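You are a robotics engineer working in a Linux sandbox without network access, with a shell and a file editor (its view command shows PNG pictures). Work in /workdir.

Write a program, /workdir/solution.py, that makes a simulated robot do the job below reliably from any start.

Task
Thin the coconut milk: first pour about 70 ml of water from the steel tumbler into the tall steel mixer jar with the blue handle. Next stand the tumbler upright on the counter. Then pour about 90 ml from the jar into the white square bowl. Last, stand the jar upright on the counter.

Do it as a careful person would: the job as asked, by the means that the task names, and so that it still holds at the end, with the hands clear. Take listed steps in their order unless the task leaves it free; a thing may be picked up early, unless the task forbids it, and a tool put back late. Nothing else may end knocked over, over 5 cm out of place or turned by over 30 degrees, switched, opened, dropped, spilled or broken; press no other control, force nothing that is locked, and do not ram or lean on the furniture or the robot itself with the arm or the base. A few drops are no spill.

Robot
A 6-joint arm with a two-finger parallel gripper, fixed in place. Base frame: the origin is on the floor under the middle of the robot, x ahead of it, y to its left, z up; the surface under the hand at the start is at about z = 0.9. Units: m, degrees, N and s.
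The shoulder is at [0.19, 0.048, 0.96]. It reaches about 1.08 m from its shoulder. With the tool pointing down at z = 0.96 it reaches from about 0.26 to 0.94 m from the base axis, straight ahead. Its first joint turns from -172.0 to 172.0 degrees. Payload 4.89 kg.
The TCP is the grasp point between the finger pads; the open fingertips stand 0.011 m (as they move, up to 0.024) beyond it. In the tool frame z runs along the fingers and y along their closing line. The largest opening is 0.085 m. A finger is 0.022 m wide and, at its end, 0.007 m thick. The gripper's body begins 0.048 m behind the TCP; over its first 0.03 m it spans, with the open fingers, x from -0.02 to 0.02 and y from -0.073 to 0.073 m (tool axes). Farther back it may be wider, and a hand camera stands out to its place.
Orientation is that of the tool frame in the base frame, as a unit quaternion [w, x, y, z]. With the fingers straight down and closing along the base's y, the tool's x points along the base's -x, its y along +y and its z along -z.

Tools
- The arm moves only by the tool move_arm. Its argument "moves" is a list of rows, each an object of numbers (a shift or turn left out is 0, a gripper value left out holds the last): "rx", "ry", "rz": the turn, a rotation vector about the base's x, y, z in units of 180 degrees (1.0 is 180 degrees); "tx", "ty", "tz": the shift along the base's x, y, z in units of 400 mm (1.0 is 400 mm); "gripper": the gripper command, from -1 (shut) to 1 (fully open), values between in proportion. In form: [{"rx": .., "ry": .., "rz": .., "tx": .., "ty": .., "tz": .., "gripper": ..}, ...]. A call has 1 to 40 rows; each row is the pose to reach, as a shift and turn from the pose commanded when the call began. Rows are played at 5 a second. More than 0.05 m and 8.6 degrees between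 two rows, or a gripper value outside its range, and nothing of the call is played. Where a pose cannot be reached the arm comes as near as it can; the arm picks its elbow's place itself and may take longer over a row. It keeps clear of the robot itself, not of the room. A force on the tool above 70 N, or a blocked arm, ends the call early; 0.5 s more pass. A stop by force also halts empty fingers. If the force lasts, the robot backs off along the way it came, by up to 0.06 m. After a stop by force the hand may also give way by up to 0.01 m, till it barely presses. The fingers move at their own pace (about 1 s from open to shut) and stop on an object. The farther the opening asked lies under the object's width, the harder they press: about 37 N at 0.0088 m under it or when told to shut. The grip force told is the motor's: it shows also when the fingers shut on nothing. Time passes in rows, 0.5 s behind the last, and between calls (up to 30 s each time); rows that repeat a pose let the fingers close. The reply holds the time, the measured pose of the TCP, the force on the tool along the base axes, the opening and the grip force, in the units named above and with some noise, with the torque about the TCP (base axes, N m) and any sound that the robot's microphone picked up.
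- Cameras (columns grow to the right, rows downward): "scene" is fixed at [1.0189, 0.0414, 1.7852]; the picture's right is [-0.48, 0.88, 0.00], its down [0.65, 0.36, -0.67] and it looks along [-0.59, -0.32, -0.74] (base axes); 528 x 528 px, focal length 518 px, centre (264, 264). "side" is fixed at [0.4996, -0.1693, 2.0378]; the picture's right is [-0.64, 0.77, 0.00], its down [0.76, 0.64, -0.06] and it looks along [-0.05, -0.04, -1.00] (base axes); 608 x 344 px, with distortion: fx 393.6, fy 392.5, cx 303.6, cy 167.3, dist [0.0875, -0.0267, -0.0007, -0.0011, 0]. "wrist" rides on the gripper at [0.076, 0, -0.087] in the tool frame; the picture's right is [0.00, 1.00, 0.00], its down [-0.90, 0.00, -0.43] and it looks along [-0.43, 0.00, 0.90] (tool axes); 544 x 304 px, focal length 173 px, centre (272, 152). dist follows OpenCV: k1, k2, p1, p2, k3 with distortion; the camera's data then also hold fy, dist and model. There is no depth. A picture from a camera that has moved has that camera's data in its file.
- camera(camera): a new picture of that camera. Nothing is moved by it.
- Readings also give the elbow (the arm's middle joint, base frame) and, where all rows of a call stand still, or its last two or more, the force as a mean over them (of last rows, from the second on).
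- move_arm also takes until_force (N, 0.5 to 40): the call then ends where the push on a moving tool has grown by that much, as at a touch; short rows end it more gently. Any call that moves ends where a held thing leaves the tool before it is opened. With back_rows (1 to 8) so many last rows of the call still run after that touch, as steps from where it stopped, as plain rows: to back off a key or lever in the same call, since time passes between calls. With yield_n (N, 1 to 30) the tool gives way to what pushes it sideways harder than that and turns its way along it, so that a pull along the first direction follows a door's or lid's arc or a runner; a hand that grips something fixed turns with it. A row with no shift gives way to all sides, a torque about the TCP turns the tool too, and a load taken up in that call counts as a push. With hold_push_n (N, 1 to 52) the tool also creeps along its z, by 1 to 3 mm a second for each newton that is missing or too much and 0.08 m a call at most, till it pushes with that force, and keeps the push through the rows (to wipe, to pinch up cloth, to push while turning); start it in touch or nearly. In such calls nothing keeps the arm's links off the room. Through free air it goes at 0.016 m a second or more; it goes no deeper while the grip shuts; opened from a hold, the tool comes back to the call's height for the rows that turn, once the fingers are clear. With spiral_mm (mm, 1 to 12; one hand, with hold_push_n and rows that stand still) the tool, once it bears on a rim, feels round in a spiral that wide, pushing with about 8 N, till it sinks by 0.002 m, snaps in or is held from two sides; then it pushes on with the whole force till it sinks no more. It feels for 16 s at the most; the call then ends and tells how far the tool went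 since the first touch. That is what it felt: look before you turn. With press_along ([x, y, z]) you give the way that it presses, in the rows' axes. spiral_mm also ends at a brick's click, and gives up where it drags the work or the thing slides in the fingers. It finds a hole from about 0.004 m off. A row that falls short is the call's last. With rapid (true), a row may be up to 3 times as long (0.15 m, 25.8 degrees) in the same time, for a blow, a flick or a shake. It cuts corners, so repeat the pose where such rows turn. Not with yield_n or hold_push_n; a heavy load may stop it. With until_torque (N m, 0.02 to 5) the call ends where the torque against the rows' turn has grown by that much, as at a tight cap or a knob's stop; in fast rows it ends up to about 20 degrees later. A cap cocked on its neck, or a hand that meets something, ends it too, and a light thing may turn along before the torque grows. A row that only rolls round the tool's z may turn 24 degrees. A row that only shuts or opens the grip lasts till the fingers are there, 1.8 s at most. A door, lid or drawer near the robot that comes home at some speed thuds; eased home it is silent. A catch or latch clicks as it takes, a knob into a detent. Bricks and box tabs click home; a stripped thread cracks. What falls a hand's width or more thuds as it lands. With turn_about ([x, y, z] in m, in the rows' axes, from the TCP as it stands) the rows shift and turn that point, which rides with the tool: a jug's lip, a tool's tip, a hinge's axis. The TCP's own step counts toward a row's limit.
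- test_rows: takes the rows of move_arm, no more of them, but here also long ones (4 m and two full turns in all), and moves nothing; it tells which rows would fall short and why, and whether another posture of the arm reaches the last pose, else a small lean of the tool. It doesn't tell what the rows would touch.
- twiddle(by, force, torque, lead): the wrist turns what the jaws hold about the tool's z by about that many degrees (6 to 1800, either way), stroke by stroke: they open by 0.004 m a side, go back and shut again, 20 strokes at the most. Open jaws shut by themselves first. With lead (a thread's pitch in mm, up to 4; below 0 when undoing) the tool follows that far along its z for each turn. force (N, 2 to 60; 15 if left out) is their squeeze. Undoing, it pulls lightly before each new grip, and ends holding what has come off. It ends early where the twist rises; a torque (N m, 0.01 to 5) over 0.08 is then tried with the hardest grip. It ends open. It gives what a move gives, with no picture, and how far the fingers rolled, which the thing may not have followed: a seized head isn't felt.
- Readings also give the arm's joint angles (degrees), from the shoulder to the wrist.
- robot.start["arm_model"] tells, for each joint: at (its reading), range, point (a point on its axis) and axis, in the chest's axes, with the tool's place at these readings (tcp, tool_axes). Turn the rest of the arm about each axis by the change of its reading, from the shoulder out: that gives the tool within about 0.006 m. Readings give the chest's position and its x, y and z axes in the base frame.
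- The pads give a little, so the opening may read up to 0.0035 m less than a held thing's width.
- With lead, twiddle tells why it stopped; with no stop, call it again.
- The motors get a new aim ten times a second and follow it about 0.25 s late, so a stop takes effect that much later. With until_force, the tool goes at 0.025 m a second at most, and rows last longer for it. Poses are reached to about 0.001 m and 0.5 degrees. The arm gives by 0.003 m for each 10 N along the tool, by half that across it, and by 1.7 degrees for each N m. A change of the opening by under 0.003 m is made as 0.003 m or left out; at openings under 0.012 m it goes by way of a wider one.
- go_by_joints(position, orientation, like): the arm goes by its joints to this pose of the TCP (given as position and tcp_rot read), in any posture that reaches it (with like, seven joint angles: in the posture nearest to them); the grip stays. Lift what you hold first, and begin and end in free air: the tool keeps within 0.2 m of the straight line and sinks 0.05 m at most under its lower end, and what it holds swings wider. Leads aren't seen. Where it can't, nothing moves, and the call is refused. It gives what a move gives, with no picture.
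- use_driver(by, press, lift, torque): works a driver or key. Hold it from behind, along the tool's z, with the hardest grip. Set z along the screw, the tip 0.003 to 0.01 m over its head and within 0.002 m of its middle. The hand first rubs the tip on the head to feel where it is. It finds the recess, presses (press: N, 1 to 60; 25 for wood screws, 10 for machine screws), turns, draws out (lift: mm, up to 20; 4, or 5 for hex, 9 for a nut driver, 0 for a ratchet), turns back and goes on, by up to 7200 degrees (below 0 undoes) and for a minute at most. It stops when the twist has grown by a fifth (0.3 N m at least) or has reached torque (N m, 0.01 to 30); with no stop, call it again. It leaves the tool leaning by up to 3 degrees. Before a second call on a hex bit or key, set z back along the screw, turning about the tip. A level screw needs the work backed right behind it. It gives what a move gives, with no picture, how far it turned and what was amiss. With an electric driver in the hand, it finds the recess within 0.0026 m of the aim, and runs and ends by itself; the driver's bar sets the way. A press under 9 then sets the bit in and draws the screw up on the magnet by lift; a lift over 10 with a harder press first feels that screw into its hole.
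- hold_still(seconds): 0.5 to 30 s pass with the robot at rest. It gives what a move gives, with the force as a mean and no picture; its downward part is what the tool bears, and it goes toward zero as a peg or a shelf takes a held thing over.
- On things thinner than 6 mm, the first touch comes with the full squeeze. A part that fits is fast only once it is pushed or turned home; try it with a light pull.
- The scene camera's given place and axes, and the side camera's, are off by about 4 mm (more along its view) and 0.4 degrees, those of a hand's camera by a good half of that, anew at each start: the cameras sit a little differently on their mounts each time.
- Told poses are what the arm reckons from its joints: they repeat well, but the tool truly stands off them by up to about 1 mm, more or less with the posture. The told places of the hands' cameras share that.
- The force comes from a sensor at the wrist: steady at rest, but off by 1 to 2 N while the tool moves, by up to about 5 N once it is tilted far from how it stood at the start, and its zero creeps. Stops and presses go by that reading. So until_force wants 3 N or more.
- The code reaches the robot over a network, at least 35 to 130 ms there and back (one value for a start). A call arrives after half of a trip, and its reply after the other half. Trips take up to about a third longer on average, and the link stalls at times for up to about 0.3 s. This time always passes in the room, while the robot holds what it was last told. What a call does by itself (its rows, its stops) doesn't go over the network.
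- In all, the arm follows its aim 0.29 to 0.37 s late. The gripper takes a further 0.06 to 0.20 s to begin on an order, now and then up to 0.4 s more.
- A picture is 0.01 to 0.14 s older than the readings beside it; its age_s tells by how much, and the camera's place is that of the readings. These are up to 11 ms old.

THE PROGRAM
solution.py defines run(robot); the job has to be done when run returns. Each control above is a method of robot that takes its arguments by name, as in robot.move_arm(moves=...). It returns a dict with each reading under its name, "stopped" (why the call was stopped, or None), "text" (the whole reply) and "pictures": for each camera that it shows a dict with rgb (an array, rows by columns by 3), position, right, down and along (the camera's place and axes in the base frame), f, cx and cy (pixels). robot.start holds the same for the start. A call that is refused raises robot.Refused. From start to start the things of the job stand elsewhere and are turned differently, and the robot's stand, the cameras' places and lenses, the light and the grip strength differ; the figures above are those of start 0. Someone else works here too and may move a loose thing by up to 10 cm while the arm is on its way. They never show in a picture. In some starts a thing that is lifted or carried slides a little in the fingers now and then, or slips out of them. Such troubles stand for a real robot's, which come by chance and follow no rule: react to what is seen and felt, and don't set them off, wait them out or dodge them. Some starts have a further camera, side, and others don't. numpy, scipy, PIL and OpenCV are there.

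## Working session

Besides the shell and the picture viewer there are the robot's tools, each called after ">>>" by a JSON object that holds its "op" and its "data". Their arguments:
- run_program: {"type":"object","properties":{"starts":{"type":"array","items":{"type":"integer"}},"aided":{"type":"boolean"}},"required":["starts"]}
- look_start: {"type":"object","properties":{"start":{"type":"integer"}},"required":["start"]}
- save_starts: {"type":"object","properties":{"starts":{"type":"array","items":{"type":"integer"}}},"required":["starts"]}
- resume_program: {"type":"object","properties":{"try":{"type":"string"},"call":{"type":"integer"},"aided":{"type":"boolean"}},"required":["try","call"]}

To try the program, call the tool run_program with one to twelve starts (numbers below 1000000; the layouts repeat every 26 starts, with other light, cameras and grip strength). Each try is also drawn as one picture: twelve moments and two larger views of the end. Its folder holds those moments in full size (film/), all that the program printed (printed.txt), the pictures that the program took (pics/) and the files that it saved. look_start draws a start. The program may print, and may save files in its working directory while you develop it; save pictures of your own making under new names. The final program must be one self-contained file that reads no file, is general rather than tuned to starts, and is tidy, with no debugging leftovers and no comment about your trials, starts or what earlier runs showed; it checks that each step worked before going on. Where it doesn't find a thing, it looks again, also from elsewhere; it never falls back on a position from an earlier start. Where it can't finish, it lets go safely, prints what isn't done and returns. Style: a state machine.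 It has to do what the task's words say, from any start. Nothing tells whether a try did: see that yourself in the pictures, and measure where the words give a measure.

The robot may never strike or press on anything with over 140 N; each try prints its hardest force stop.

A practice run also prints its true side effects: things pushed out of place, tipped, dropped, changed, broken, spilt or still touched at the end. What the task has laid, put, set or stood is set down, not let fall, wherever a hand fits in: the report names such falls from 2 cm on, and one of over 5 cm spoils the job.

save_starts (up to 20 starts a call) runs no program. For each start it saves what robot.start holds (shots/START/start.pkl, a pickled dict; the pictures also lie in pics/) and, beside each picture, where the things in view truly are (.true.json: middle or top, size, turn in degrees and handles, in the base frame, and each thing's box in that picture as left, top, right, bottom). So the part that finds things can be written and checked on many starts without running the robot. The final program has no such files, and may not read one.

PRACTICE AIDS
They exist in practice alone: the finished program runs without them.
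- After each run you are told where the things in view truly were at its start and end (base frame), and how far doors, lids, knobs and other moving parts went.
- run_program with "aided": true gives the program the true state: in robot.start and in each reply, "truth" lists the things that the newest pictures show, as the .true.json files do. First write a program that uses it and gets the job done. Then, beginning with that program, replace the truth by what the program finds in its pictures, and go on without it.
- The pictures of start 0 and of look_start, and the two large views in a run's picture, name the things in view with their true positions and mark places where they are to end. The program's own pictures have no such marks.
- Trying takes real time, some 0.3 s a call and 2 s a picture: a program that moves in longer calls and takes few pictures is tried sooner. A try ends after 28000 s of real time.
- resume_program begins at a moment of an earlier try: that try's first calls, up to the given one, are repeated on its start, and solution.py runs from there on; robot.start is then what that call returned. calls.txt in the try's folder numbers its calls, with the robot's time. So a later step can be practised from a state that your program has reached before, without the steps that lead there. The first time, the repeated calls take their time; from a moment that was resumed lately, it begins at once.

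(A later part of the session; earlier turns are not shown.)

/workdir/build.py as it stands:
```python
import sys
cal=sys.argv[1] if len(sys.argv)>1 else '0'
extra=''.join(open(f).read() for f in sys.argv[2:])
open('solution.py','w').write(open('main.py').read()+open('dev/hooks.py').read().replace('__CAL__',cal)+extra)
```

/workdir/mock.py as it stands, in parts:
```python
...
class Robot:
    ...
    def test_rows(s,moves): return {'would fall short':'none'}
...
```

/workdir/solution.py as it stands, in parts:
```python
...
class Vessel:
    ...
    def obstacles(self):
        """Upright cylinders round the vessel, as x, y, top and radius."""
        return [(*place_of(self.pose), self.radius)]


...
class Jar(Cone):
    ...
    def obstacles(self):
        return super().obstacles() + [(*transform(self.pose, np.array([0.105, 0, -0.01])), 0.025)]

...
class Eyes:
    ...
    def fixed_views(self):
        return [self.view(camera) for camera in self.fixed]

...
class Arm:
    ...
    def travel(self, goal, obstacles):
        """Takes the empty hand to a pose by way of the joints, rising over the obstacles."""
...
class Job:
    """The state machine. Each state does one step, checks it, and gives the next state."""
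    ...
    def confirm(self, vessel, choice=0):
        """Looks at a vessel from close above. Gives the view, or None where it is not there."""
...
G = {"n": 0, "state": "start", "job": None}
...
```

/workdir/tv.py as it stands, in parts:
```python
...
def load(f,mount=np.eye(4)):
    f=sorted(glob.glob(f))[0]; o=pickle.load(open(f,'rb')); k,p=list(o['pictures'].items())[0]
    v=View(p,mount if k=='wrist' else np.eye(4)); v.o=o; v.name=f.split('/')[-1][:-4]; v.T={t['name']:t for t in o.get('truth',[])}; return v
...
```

```bash
cd /workdir; for s in 12 15; do grep -E "plan|TROUBLE|REPLY|survey|check_standing" runs/022_start$s/log.txt | cut -c1-200;  grep -E "plan|check_standing|search bowl" runs/018_start$s/log.txt | cut -c1-200; tail -4 runs/022_start$s/calls.txt; done
```

```text
   0.0 survey         search tumbler [(2.08, [0.349, -0.567]), (2.08, [0.349, -0.567]), (2.08, [0.349, -0.566]), (0.78, [0.621, -0.192])]
   0.0 survey         search jar [(1.62, [0.46, -0.289]), (1.62, [0.46, -0.288]), (1.62, [0.459, -0.289]), (0.17, [0.856, -0.326])]
   0.0 survey         search bowl [(1.68, [0.744, -0.136]), (1.68, [0.744, -0.136]), (1.66, [0.733, -0.136]), (1.26, [0.744, -0.136])]
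   0.0 survey         done cpu 3.5 
  10.4 plan           done cpu 0.3 az -15 yaw -33
  93.0 check_standing #20 sight tumbler moved 0.8 sup 0.69 [ 0.35  -0.563  1.005] mount [ 1.6382 -0.2722  4.0353] [0. 0. 0.]
  93.0 check_standing done cpu 0.4 
  95.3 inspect        TROUBLE the arm fell short of its goal
   0.0 survey         search bowl [(1.68, [0.744, -0.136]), (1.68, [0.744, -0.136]), (1.66, [0.733, -0.136]), (1.27, [0.744, -0.136])]
  11.3 plan           done cpu 0.4 az -15 yaw -33
  89.1 check_standing #20 sight tumbler moved 0.8 sup 0.68 [ 0.3506 -0.5627  1.005 ] mount [ 1.499  -0.3649  4.2235] [0. 0. 0.]
  89.1 check_standing done cpu 0.6 
  96.9 plan           done cpu 0.2 az 409 yaw 325
 118.2 carry          search bowl [(0.71, [0.733, -0.136]), (0.41, [0.75, -0.152]), (0.39, [0.747, -0.135]), (0.36, [0.732, -0.139])]
 168.9 check_standing #38 sight jar moved 1.1 sup 0.54 [ 0.4661 -0.2851  1.115 ] mount [ 2.1873 -0.082   4.2777] [0. 0. 0.]
 168.9 check_standing done cpu 0.7 
45 91.0 s move_arm
46 93.0 s move_arm
47 93.0 s camera
48 95.3 s move_arm
   0.0 survey         search tumbler [(1.23, [0.467, -0.656]), (1.16, [0.467, -0.656]), (0.43, [0.85, 0.269]), (0.39, [0.614, -0.701])]
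   0.0 survey         search jar [(1.53, [0.455, -0.432]), (1.53, [0.455, -0.433]), (1.52, [0.455, -0.433]), (0.21, [0.941, -0.224])]
   0.0 survey         search bowl [(1.62, [0.794, -0.088]), (1.62, [0.794, -0.088]), (1.61, [0.794, -0.088]), (1.56, [0.795, -0.088])]
   0.0 survey         done cpu 3.8 
  12.6 plan           done cpu 0.3 az -19 yaw -18
  90.6 check_standing #20 sight tumbler moved 2.0 sup 0.54 [ 0.4653 -0.6499  1.005 ] mount [2.7079 0.0423 4.3375] [0. 0. 0.]
  90.6 check_standing done cpu 0.7 
  90.6 inspect        TROUBLE there is no clear way for the arm
   0.0 survey         search bowl [(1.62, [0.794, -0.088]), (1.62, [0.794, -0.088]), (1.61, [0.794, -0.088]), (1.56, [0.795, -0.088])]
  14.2 plan           done cpu 0.4 az -19 yaw -18
  88.9 check_standing #20 sight tumbler moved 1.5 sup 0.51 [ 0.4657 -0.6503  1.005 ] mount [ 2.6474 -0.0983  4.3325] [0. 0. 0.]
  88.9 check_standing done cpu 0.6 
  95.9 plan           done cpu 0.2 az 424 yaw 249
 121.9 carry          search bowl [(0.4, [0.797, -0.083]), (0.34, [0.668, -0.123]), (0.31, [0.668, -0.123]), (0.23, [0.699, -0.094])]
 175.9 check_standing #38 sight jar moved 1.7 sup 0.46 [ 0.4473 -0.436   1.115 ] mount [3.0058 0.5065 3.9842] [0. 0. 0.]
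 175.9 check_standing done cpu 0.7 
44 87.0 s move_arm
45 88.7 s move_arm
46 90.6 s move_arm
47 90.6 s camera
```

View /workdir/runs/022_start12/film.png

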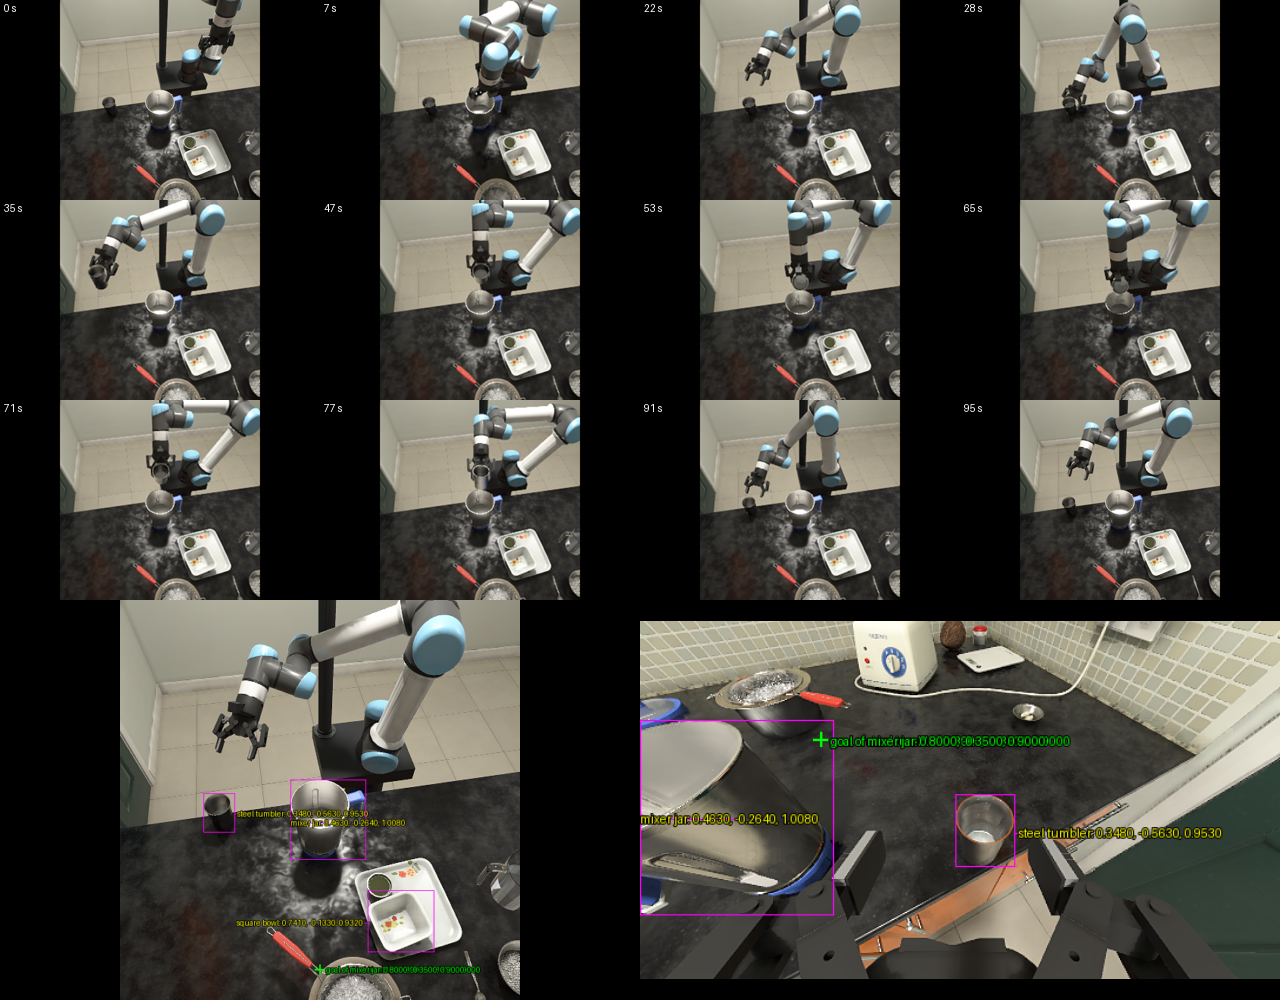

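```bash
cd /workdir && grep -l test_rows dev/*.py runs/*/solution.py | head; grep -h -i "short\|mast\|pole" runs/00*/printed.txt runs/01[0-2]*/printed.txt | head -20 | cut -c1-400; cat > /tmp/r.py <<'EOF'


def run(robot):
    j = G["job"] = Job(robot)
    o = pickle.load(open("/workdir/runs/022_start12/p020_check_standing_wrist.pkl", "rb"))
    for v in j.vessels:
        v.pose = o["vessels"][v.name]
    print(robot.start["text"])
    print({k: v for k, v in robot.start.items() if k not in ("pictures", "text")})
    j.arm.travel(o["tool"], j.obstacles())
    real = robot.move_arm

    def spy(**k):
        print("TEST", robot.test_rows(moves=k["moves"]))
        r = real(**k)
        print("MOVE", r["text"])
        return r
    robot.move_arm = spy
    try:
        j.confirm(j.bowl)
    except Trouble as e:
        print(e)
    j.eyes.fixed_views()
EOF
python3 build.py 0 /tmp/r.py
```

```text
dev/e1.py
runs/002_start0/solution.py
{'stopped': None, 'text': 'would fall short: row 1 (row 1: joint 3 at its end (1 is at the shoulder); short by 0.398 m and 0.0 degrees; no clear posture reaches the last pose from here)', 'would fall short': 'row 1 (row 1: joint 3 at its end (1 is at the shoulder); short by 0.398 m and 0.0 degrees; no clear posture reaches the last pose from here)', 'truth': [{'name': 'steel tumbler', 'centre': [0
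```

>>> {"op": "run_program", "data": {"starts": [12], "aided": true}}

```text
start 12: the program ran to its end; ended at 13 s after 6 calls; force stops 0; side effects: none; picture: runs/023_start12/film.png
truly, at the start (base frame, m): steel tumbler middle [0.348, -0.563, 0.953], turned 17.0 degrees; mixer jar middle [0.463, -0.264, 1.008], turned 99.0 degrees; black granite counter top [0.8, -0.35, 0.9], turned -90.0 degrees; square bowl middle [0.741, -0.133, 0.932], turned -79.0 degrees
truly, at the end (base frame, m): steel tumbler middle [0.348, -0.563, 0.953], turned 17.0 degrees; mixer jar middle [0.463, -0.264, 1.008], turned 99.0 degrees; black granite counter top [0.8, -0.35, 0.9], turned -90.0 degrees; square bowl middle [0.741, -0.133, 0.932], turned -79.0 degrees
': 'black granite counter', 'top': [0.8, -0.35, 0.9], 'size': [1.52, 0.9], 'yaw': -90.0}, {'name': 'square bowl', 'centre': [0.741, -0.133, 0.932], 'size': [0.135, 0.124, 0.057], 'yaw': -79.0, 'tilt': 0, 'foot_top_z': [0.903, 0.96]}], 'arm_model': {'at': [-29.73, -18.46, 0.0, 77.0, 58.52, 89.99, -29.75], 'range': [[-170.0, 170.0], [-95.0, 112.0], [0.0, 0.0], [2.0, 164.0], [-66.0, 273.0], [-170.0, 170.0], [-175.0, 175.0]], 'point': [[0.06, 0.0, 0.0], [0.1284, 0.1198, 0.0], [0.1284, 0.1198, 0.0], [-0.0534, 0.0728, 0.4031], [0.237, -0.093, 0.6077], [0.3, 0.0173, 0.6077], [0.3868, -0.0323, 0.5077]], 'axis': [[0.0, 0.0, 1.0], [0.4959, 0.8684, 0.0], [0.0, 0.0, 0.0], [0.4959, 0.8684, 0.0], [-0.4959, -0.8684, 0.0], [-0.8684, 0.4959, 0.0005], [-0.0003, 0.0004, -1.0]], 'slides': [False, False, False, False, False, False, False], 'tcp': [0.3867, -0.0322, 0.3656], 'tool_axes': [[-1.0, -0.0004, 0.0003], [-0.0004, 1.0, 0.0004], [-0.0003, 0.0004, -1.0]]}}
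TEST {'stopped': None, 'text': "would fall short: row 5, 6 (row 5: the arm would meet the robot's body; short by 0.004 m and 0.0 degrees; another posture of the arm reaches the last pose)", 'would fall short': "row 5, 6 (row 5: the arm would meet the robot's body; short by 0.004 m and 0.0 degrees; another posture of the arm reaches the last pose)", 'truth': [{'name': 'steel tumbler', 'centre': [0.348, -0.563, 0.953], 'size': [0.074, 0.074, 0.105], 'yaw': 17.0, 'tilt': 0, 'foot_top_z': [0.9, 1.005]}, {'name': 'mixer jar', 'centre': [0.463, -0.264, 1.008], 'size': [0.194, 0.14, 0.215], 'yaw': 99.0, 'tilt': 0, 'foot_top_z': [0.9, 1.115], 'handles': [[0.449, -0.178, 1.039]]}, {'name': 'black granite counter', 'top': [0.8, -0.35, 0.9], 'size': [1.52, 0.9], 'yaw': -90.0}, {'name': 'square bowl', 'centre': [0.741, -0.133, 0.932], 'size': [0.135, 0.124, 0.057], 'yaw': -79.0, 'tilt': 0, 'foot_top_z': [0.903, 0.96]}], 'pictures': {}}
MOVE time_s: 12.6
position: [0.2763, -0.4859, 1.131]
tcp_rot: [0.122, 0.836, -0.204, 0.495]
contact_force: [2.8, -0.1, 1.0]
moment: [0.05, 0.27, -0.14]
finger_gap: 0.0851
finger_force: 0.1
joint angles: [-106.0, -11.6, 0.0, 126.1, 134.5, 30.7, 112.7]
elbow: [0.0902, 0.08, 1.3761]
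out of reach, approached as far as the arm can: row 5 (row 5: the arm would meet the robot's body; short by 0.004 m and 0.0 degrees)
joints allow a turn about the tool's z of: [60.0, -280.0]
chest position: [0.0001, -0.0001, 0.96]
chest axes: [[1.0, 0.0, 0.0], [0.0, 1.0, 0.0], [0.0, 0.0, 1.0]]
the arm fell short of its goal
```

```bash
cd /workdir && wc -l main.py && sed -n 1,420p main.py
```

```text
1136 main.py
"""Thins the coconut milk: water from the tumbler into the jar, then from the jar into the bowl.

The vessels are found, and followed in the fingers, by matching their outlines to the edges in
the pictures. What a vessel holds is read from the shoreline of its liquid, and a model of the
flow over the lip gives the tilt that lets out the wanted amount. Poses are 4 x 4 matrices. A
vessel's frame has its origin in the middle of the rim, z up its axis and x toward the lip.
"""
import itertools

import cv2
import numpy as np
from scipy.spatial.transform import Rotation

DEG = np.pi / 180
X, Y, Z = np.eye(3)
COUNTER = 0.9
COUNTER_AREA = ((0.25, -1.0), (1.05, 0.45))
ROW_SECONDS = 0.2
ROWS_PER_CALL = 40


class Trouble(Exception):
    """A step did not work as it should."""


# ---------------------------------------------------------------- geometry

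def unit(vectors):
    return vectors / np.linalg.norm(vectors, axis=-1, keepdims=True)


def dot(a, b):
    return (a * b).sum(-1)


def heading(angle):
    return np.stack([np.cos(angle), np.sin(angle), np.zeros_like(angle, float)], -1)


def bearing(vector):
    return np.arctan2(vector[..., 1], vector[..., 0])


def spread_out(vector):
    """The horizontal length of a vector."""
    return np.hypot(vector[..., 0], vector[..., 1])


def ease(t):
    t = np.clip(t, 0, 1)
    return t * t * (3 - 2 * t)


def frame(shift=(0, 0, 0), turn=(0, 0, 0)):
    """Poses from shifts and rotation vectors."""
    shift, turn = np.broadcast_arrays(np.array(shift, float), np.array(turn, float))
    poses = np.zeros(shift.shape[:-1] + (4, 4))
    turns = Rotation.from_rotvec(turn.reshape(-1, 3).copy()).as_matrix()
    poses[..., :3, :3] = turns.reshape(shift.shape + (3,))
    poses[..., :3, 3] = shift
    poses[..., 3, 3] = 1
    return poses


def place_of(pose):
    return pose[..., :3, 3]


def turn_of(pose):
    return Rotation.from_matrix(pose[..., :3, :3]).as_rotvec()


def between(a, b):
    """Pose b in the frame of pose a."""
    return np.linalg.inv(a) @ b


def apart(a, b):
    """The distance and the angle between poses."""
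    step = between(a, b)
    return np.linalg.norm(place_of(step), axis=-1), np.linalg.norm(turn_of(step), axis=-1)


def shares_of(step, shares):
    """Parts of a step from one pose to another."""
    return frame(shares[:, None] * place_of(step), shares[:, None] * turn_of(step))


def transform(poses, points):
    """All of the points under each of the poses."""
    moved = points.reshape(-1, 3) @ poses[..., :3, :3].swapaxes(-1, -2) + poses[..., None, :3, 3]
    return moved.reshape(poses.shape[:-2] + points.shape)


def pointing(azimuth, pitch):
    """The tool pitched down toward an azimuth, with its camera on the upper side."""
    return frame(turn=azimuth * Z) @ frame(turn=(np.pi / 2 + pitch) * Y) @ frame(turn=np.pi * Z)


def dashes(points, directions):
    """Short line segments through the points."""
    return np.stack([points - 2e-4 * directions, points + 2e-4 * directions], -2)


def links(points):
    """The line segments of a closed curve."""
    return np.stack([points, np.roll(points, 1, -2)], -2)


def compass(count):
    return heading((np.arange(count) + 0.5) * 2 * np.pi / count)


# ---------------------------------------------------------------- the vessels

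class Vessel:
    """Lengths are in m and amounts in ml."""
    pose = None
    inspected = False
    yaws = (0.0,)
    yaw_spread = 0.0

    def standing(self, xy, yaw=0.0):
        places = np.concatenate([xy, np.full(np.shape(xy)[:-1] + (1,), self.top)], -1)
        return frame(places, yaw * Z)

    def could_be_at(self, view, poses):
        return np.ones(len(poses), bool)

    def level(self, tilt, amounts):
        levels = np.linspace(-self.depth - 0.01, 0, 300)
        return np.interp(amounts, self.amount(tilt, levels), levels)

    def surroundings(self):
        """The area within which someone may have moved it."""
        return place_of(self.pose)[:2] + np.array([[-0.13], [0.13]])

    def obstacles(self):
        """Upright cylinders round the vessel, as x, y, top and radius."""
        return [(*place_of(self.pose), self.radius)]


class Cone(Vessel):
    """A round vessel. From the rim down, its outer radius (wall) narrows by slope and its inner
    radius (bore) by taper. Hoops are circles that show on the outside, as radius and depth."""

    def rim(self, count=32):
        return links(self.radius * compass(count))

    def outline(self, eye):
        """The edges that show from a point in the vessel's frame."""
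        out = compass(96)
        along = np.cross(Z, out)
        bead = (self.radius - self.bead) * out - 0.7 * self.bead * Z
        parts = [dashes(bead + self.bead * unit(np.cross(along, eye - bead)), along),
                 dashes(self.mouth * out, along)]
        wall_at_eye = self.wall + self.slope * eye[2]
        for radius, depth in self.hoops:
            parts.append(dashes(radius * out - depth * Z, along)[out @ eye > wall_at_eye])
        if wall_at_eye < spread_out(eye):
            z = -self.depth * np.linspace(0.3, 0.97, 16)[:, None]
            for side in (-1, 1):
                flank = heading(bearing(eye) + side * np.arccos(wall_at_eye / spread_out(eye)))
                parts.append(dashes((self.wall + self.slope * z) * flank + z * Z,
                                    self.slope * flank + Z))
        return np.concatenate(parts)

    def amount(self, tilt, level):
        """What the tilted vessel holds up to a level above the middle of its rim."""
        tilt, level = np.maximum(tilt, 0.01)[..., None], np.asarray(level)[..., None]
        z = -self.depth * (np.arange(200) + 0.5) / 200
        r = self.bore + self.taper * z
        cut = np.clip((level - z * np.cos(tilt)) / (r * np.sin(tilt)), -1, 1)
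        areas = r * r * (np.arccos(-cut) + cut * np.sqrt(1 - cut * cut))
        return 1e6 * self.depth * areas.mean(-1)

    def capacity(self, tilt):
        return self.amount(tilt, self.meniscus - self.mouth * np.sin(tilt))

    def brimming_tilt(self, amount):
        tilts = np.arange(88, 0, -0.5) * DEG
        return np.interp(amount, self.capacity(tilts), tilts)

    def outflow(self, amount, tilts):
        """What runs over the lip, as over a weir, while the vessel goes through rows of tilts."""
        left = amount
        for room in self.capacity(tilts):
            excess = max(left - room, 0)
            left -= excess - excess / (1 + self.weir * ROW_SECONDS * excess)
        return amount - left

    def shore(self, up, levels, eye):
        """The liquid's edge for each level, and which parts of it show through the mouth."""
        out = compass(240)
        z = (levels[:, None] - self.bore * out @ up) / (self.taper * out @ up + up[2])
        points = (self.bore + self.taper * z)[..., None] * out + z[..., None] * Z
        crossing = eye + (points - eye) * (eye[2] / (eye[2] - np.minimum(z, 0)))[..., None]
        shows = (z < -0.001) & (z > -self.depth) & (spread_out(crossing) < self.mouth - 0.0015)
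        return links(points), shows

    def hides(self, eye, points):
        """Which points lie behind the vessel, all in its frame."""
        way = eye + np.linspace(0, 1, 60)[:, None, None] * (points - eye)
        within = (way[..., 2] < 0.003) & (way[..., 2] > -self.height)
        return (within & (spread_out(way) < self.radius + 0.002)).any(0)

    def pouring(self, target, azimuth, tilts):
        """Poses that keep the lip over the target and the body just clear of what is below."""
        tilts = np.asarray(tilts, float)[..., None]
        ahead, height = self.lip_course(tilts, target.top)
        lip = place_of(target.pose) * (1, 1, 0) + ahead * heading(azimuth) + height * Z
        return frame(lip, azimuth * Z) @ frame(turn=tilts * Y) @ frame(-self.radius * X)

    def foot_below_lip(self, tilts):
        return self.height * np.cos(tilts) - (self.radius - self.hoops[-1][0]) * np.sin(tilts)


class Tumbler(Cone):
    name = "tumbler"
    height, radius, bead, mouth = 0.105, 0.0377, 0.0, 0.0357
    wall, slope = 0.037, 0.06
    bore, taper, depth = 0.0328, 0.02, 0.102
    hoops = ((0.031, 0.1),)
    top = COUNTER + height
    fills = (75, 280)
    weir, meniscus, film, gauge_error = 0.02, 0.0005, 3, 0
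    opening, gaps = 1.0, (0.06, 0.078)
    standoffs = ((0.10, 0.08), (0.075, 0.0))
    landing_force = 4
    gauge_tilt, cutoff, steepest = 22 * DEG, 12 * DEG, 80 * DEG
    asides = np.arange(-60, 121, 10) * DEG

    def grips(self, outward):
        """Ways to take it, as the tool in its frame, its yaw and a cost: round the middle."""
        grip = frame(-0.05 * Z) @ pointing(0, 28 * DEG) @ frame(-0.006 * Z)
        return [(grip, outward + aside * DEG, abs(aside) / 500) for aside in range(-70, 71, 10)]

    def lip_course(self, tilts, rim):
        clearance = np.interp(tilts, (35 * DEG, 55 * DEG), (0.045, 0.012))
        ahead = np.interp(tilts, (30 * DEG, 50 * DEG), (-0.025, 0.012))
        return ahead, rim + np.maximum(clearance + self.foot_below_lip(tilts), 0.035)


class Jar(Cone):
    name = "jar"
    height, radius, bead, mouth = 0.215, 0.072, 0.0019, 0.0691
    wall, slope = 0.0713, 0.09
    bore, taper, depth = 0.0695, 0.076, 0.157
    hoops = ((0.061, 0.164), (0.052, 0.215))
    top = COUNTER + height
    fills = (150, 1200)
    weir, meniscus, film, gauge_error = 0.011, -0.0007, 2, 16
    opening, gaps = 0.0, (0.0012, 0.011)
    standoffs = ((0.08, 0.0),)
    landing_force = 10
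    gauge_tilt, cutoff, steepest = 0.0, 7 * DEG, 70 * DEG
    asides = np.arange(-20, 81, 10) * DEG

    def grips(self, outward):
        """Ways to take it: by the rim, opposite the lip and next to the handle, which is
        best out of the camera's view."""
        handle, ways = bearing(self.pose[:3, 0]), []
        on_wall = frame((-0.066, 0, -0.024)) @ pointing(0, 85.5 * DEG)
        for side, lean, beside in itertools.product((-90, 90), (-8, 0), (-70, -45, 45, 70)):
            grip = on_wall @ frame(turn=side * DEG * Z) @ frame(turn=lean * DEG * Y)
            in_view = grip[1, 0] * beside > 0
            cost = abs(lean) / 4 + abs(beside) / 50 + 0.5 * in_view
            ways.append((grip, handle + (180 + beside) * DEG, cost))
        return ways

    def lip_course(self, tilts, rim):
        clearance = np.interp(tilts, (0, 50 * DEG), (0.06, 0.025))
        over_counter = COUNTER + clearance + self.foot_below_lip(tilts)
        over_rim = rim + 0.012 + 0.085 / np.tan(np.maximum(tilts, 45 * DEG) + self.slope)
        return np.interp(tilts, (0, 50 * DEG), (-0.11, -0.008)), np.maximum(over_counter, over_rim)

    def obstacles(self):
        return super().obstacles() + [(*transform(self.pose, np.array([0.105, 0, -0.01])), 0.025)]

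    def find_handle(self, view):
        """Turns the jar's frame toward its blue handle, given a view from above."""
        angles = np.arange(0, 360, 3) * DEG
        patch = np.array(list(itertools.product((0.088, 0.1, 0.112), (-0.012, 0, 0.012), [-0.02])))
        poses = frame(place_of(self.pose), angles[:, None] * Z)
        red, green, blue = view.colours(transform(poses, patch)).T
        share = (blue > 1.25 * red + 12).mean(0)
        if share.max() < 0.5:
            return False
        near = np.cos(angles - angles[share.argmax()]) > 0.85
        self.pose = frame(place_of(self.pose), bearing((share * near) @ heading(angles)) * Z)
        return True


class Bowl(Vessel):
    name = "bowl"
    radius, depth = 0.082, 0.054
    top = COUNTER + 0.058
    content = 0.0
    yaws = np.arange(0, 180, 12) * DEG
    yaw_spread = 4 * DEG

    @staticmethod
    def ring(inset, z, count=96):
        """A rounded rectangle that lies so far inside the rim's outer edge."""
        out = compass(count)
        a, b, r = 0.0676 - inset, 0.0623 - inset, 0.024 - 0.38 * inset
        c, s = np.abs(out[:, 0]), np.abs(out[:, 1])
        to_hub, past_hub = (a - r) * c + (b - r) * s, (a - r) * s - (b - r) * c
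        corner = to_hub + np.sqrt(np.maximum(r * r - past_hub ** 2, 0))
        reach = np.where(a * s < (b - r) * c, a / c, np.where(b * c < (a - r) * s, b / s, corner))
        return reach[..., None] * out + np.asarray(z)[..., None] * Z

    @staticmethod
    def inset(z):
        return 0.0075 - 0.357 * z

    def rim(self, count=32):
        return links(self.ring(0, -0.001, count))

    def outline(self, eye):
        floor, shows = self.shore(Z, self.level(0, [max(self.content, 18)]), eye)
        return np.concatenate([links(self.ring(0, -0.001)), links(self.ring(0.0075, -0.001, 48)),
                               floor[shows][::2]])

    def could_be_at(self, view, poses):
        colours = view.colours(transform(poses, 0.048 * compass(8)))
        white = (colours.min(-1) > 70) & (colours.min(-1) > 0.7 * colours.max(-1))
        return white.mean(-1) > 0.7

    def amount(self, tilt, level):
        z = np.linspace(-self.depth, level, 20)
        inset = self.inset(z)
        areas = 4 * (0.0676 - inset) * (0.0623 - inset) - (4 - np.pi) * (0.024 - 0.38 * inset) ** 2
        return 1e6 * (level + self.depth) * areas.mean(0)

    def shore(self, up, levels, eye):
        z = levels[:, None]
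        points = self.ring(self.inset(z), z)
        crossing = eye + (points - eye) * (eye[2] / (eye[2] - z))[..., None]
        return links(points), (np.abs(crossing[..., :2]) < (0.058, 0.053)).all(-1)


# ---------------------------------------------------------------- seeing

class View:
    """One picture with its camera. A support is a measure, up to about 1, of how well
    the picture's edges bear out some lines."""

    def __init__(self, picture, mount=np.eye(4)):
        self.rgb = np.asarray(picture["rgb"], np.float32)
        axes = np.column_stack([picture["right"], picture["down"], picture["along"]])
        self.told = frame(picture["position"], Rotation.from_matrix(axes).as_rotvec())
        self.pose = self.told @ mount
        self.focal = np.float32([picture["f"], picture.get("fy") or picture["f"]])
        self.centre = np.float32([picture["cx"], picture["cy"]]) - 0.5
        self.distortion = picture.get("dist")
        self.edge_maps = {0: self.thin_edges()}

    def thin_edges(self):
        """Edges at double size, as their strength times cosine and sine of twice their angle."""
        image = cv2.resize(np.sqrt(self.rgb + 8), None, fx=2, fy=2, interpolation=cv2.INTER_CUBIC)
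        image = cv2.GaussianBlur(4 * image, (0, 0), 1.3)
        planes = np.dstack([image.mean(2), 0.35 * (image[..., 0] - image[..., 2])])
        doubled = ((cv2.Sobel(planes, -1, 1, 0) + 1j * cv2.Sobel(planes, -1, 0, 1)) ** 2).sum(2)
        slope = np.sqrt(doubled)
        size = np.abs(slope)
        crest = cv2.Canny(np.int16(200 * slope.real), np.int16(200 * slope.imag), 1, 1,
                          L2gradient=True) > 0
        doubled *= crest / ((size + 3) * (np.maximum(abs(slope.real), abs(slope.imag)) + 1e-6))
        return np.dstack([doubled.real, doubled.imag]).astype(np.float32)

    def pixels(self, points):
        camera = np.float32(self.pose)
        rays = (np.float32(points) - place_of(camera)) @ camera[:3, :3]
        flat = rays[..., :2] / np.maximum(rays[..., 2:], 1e-3)
        if self.distortion is not None:
            k1, k2, _, _, k3 = np.float32(self.distortion)
            r2 = np.minimum(dot(flat, flat), 1.5)[..., None]
            flat = flat * (1 + r2 * (k1 + r2 * (k2 + r2 * k3)))
        return flat * self.focal + self.centre

    def shows(self, points):
        pixels = self.pixels(points)
        return ((pixels > 0) & (pixels < self.rgb.shape[1::-1])).all(-1)

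    @staticmethod
    def sample(image, pixels):
        rows = pixels.reshape(-1, pixels.shape[-2], 2)
        parts = [cv2.remap(image, rows[i:i + 30000], None, cv2.INTER_LINEAR)
                 for i in range(0, len(rows), 30000)]
        return np.concatenate(parts).reshape(pixels.shape[:-1] + (-1,))

    def colours(self, points):
        return self.sample(self.rgb, self.pixels(points))

    def support(self, lines, blur):
        if blur not in self.edge_maps:
            self.edge_maps[blur] = 5 * blur * cv2.GaussianBlur(self.edge_maps[0], (0, 0), 2 * blur)
        start, end = self.pixels(lines[..., 0, :]), self.pixels(lines[..., 1, :])
        edges = self.sample(self.edge_maps[blur], start + end + 0.5)
        u, v = np.moveaxis(end - start, -1, 0)
        return (edges[..., 0] * (v * v - u * u) - edges[..., 1] * 2 * u * v) / (u * u + v * v + 1e-9)

    def match(self, poses, lines, blur):
        return self.support(transform(np.float32(poses), np.float32(lines)), blur).mean(-1)

    def eye_in(self, pose):
        return place_of(between(pose, self.pose))

    def refine(self, vessel, pose, spread, blurs, seed=0):
        """The best supported pose near a guess, by an ever narrower random search."""
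        lines = vessel.outline(self.eye_in(pose))
        random = np.random.default_rng(seed)
        mean, scatter = np.zeros(6), np.diag(spread)
        for blur in blurs:
            steps = mean + random.standard_normal((160, 6)) @ scatter
            supports = self.match(pose @ frame(steps[:, :3], steps[:, 3:]), lines, blur)
            best = steps[np.argsort(-supports)[:16]]
            offsets = best - (mean + best.mean(0)) / 2
            scatter = np.linalg.qr(np.vstack([0.23 * offsets, 0.39 * scatter]), mode="r")
```

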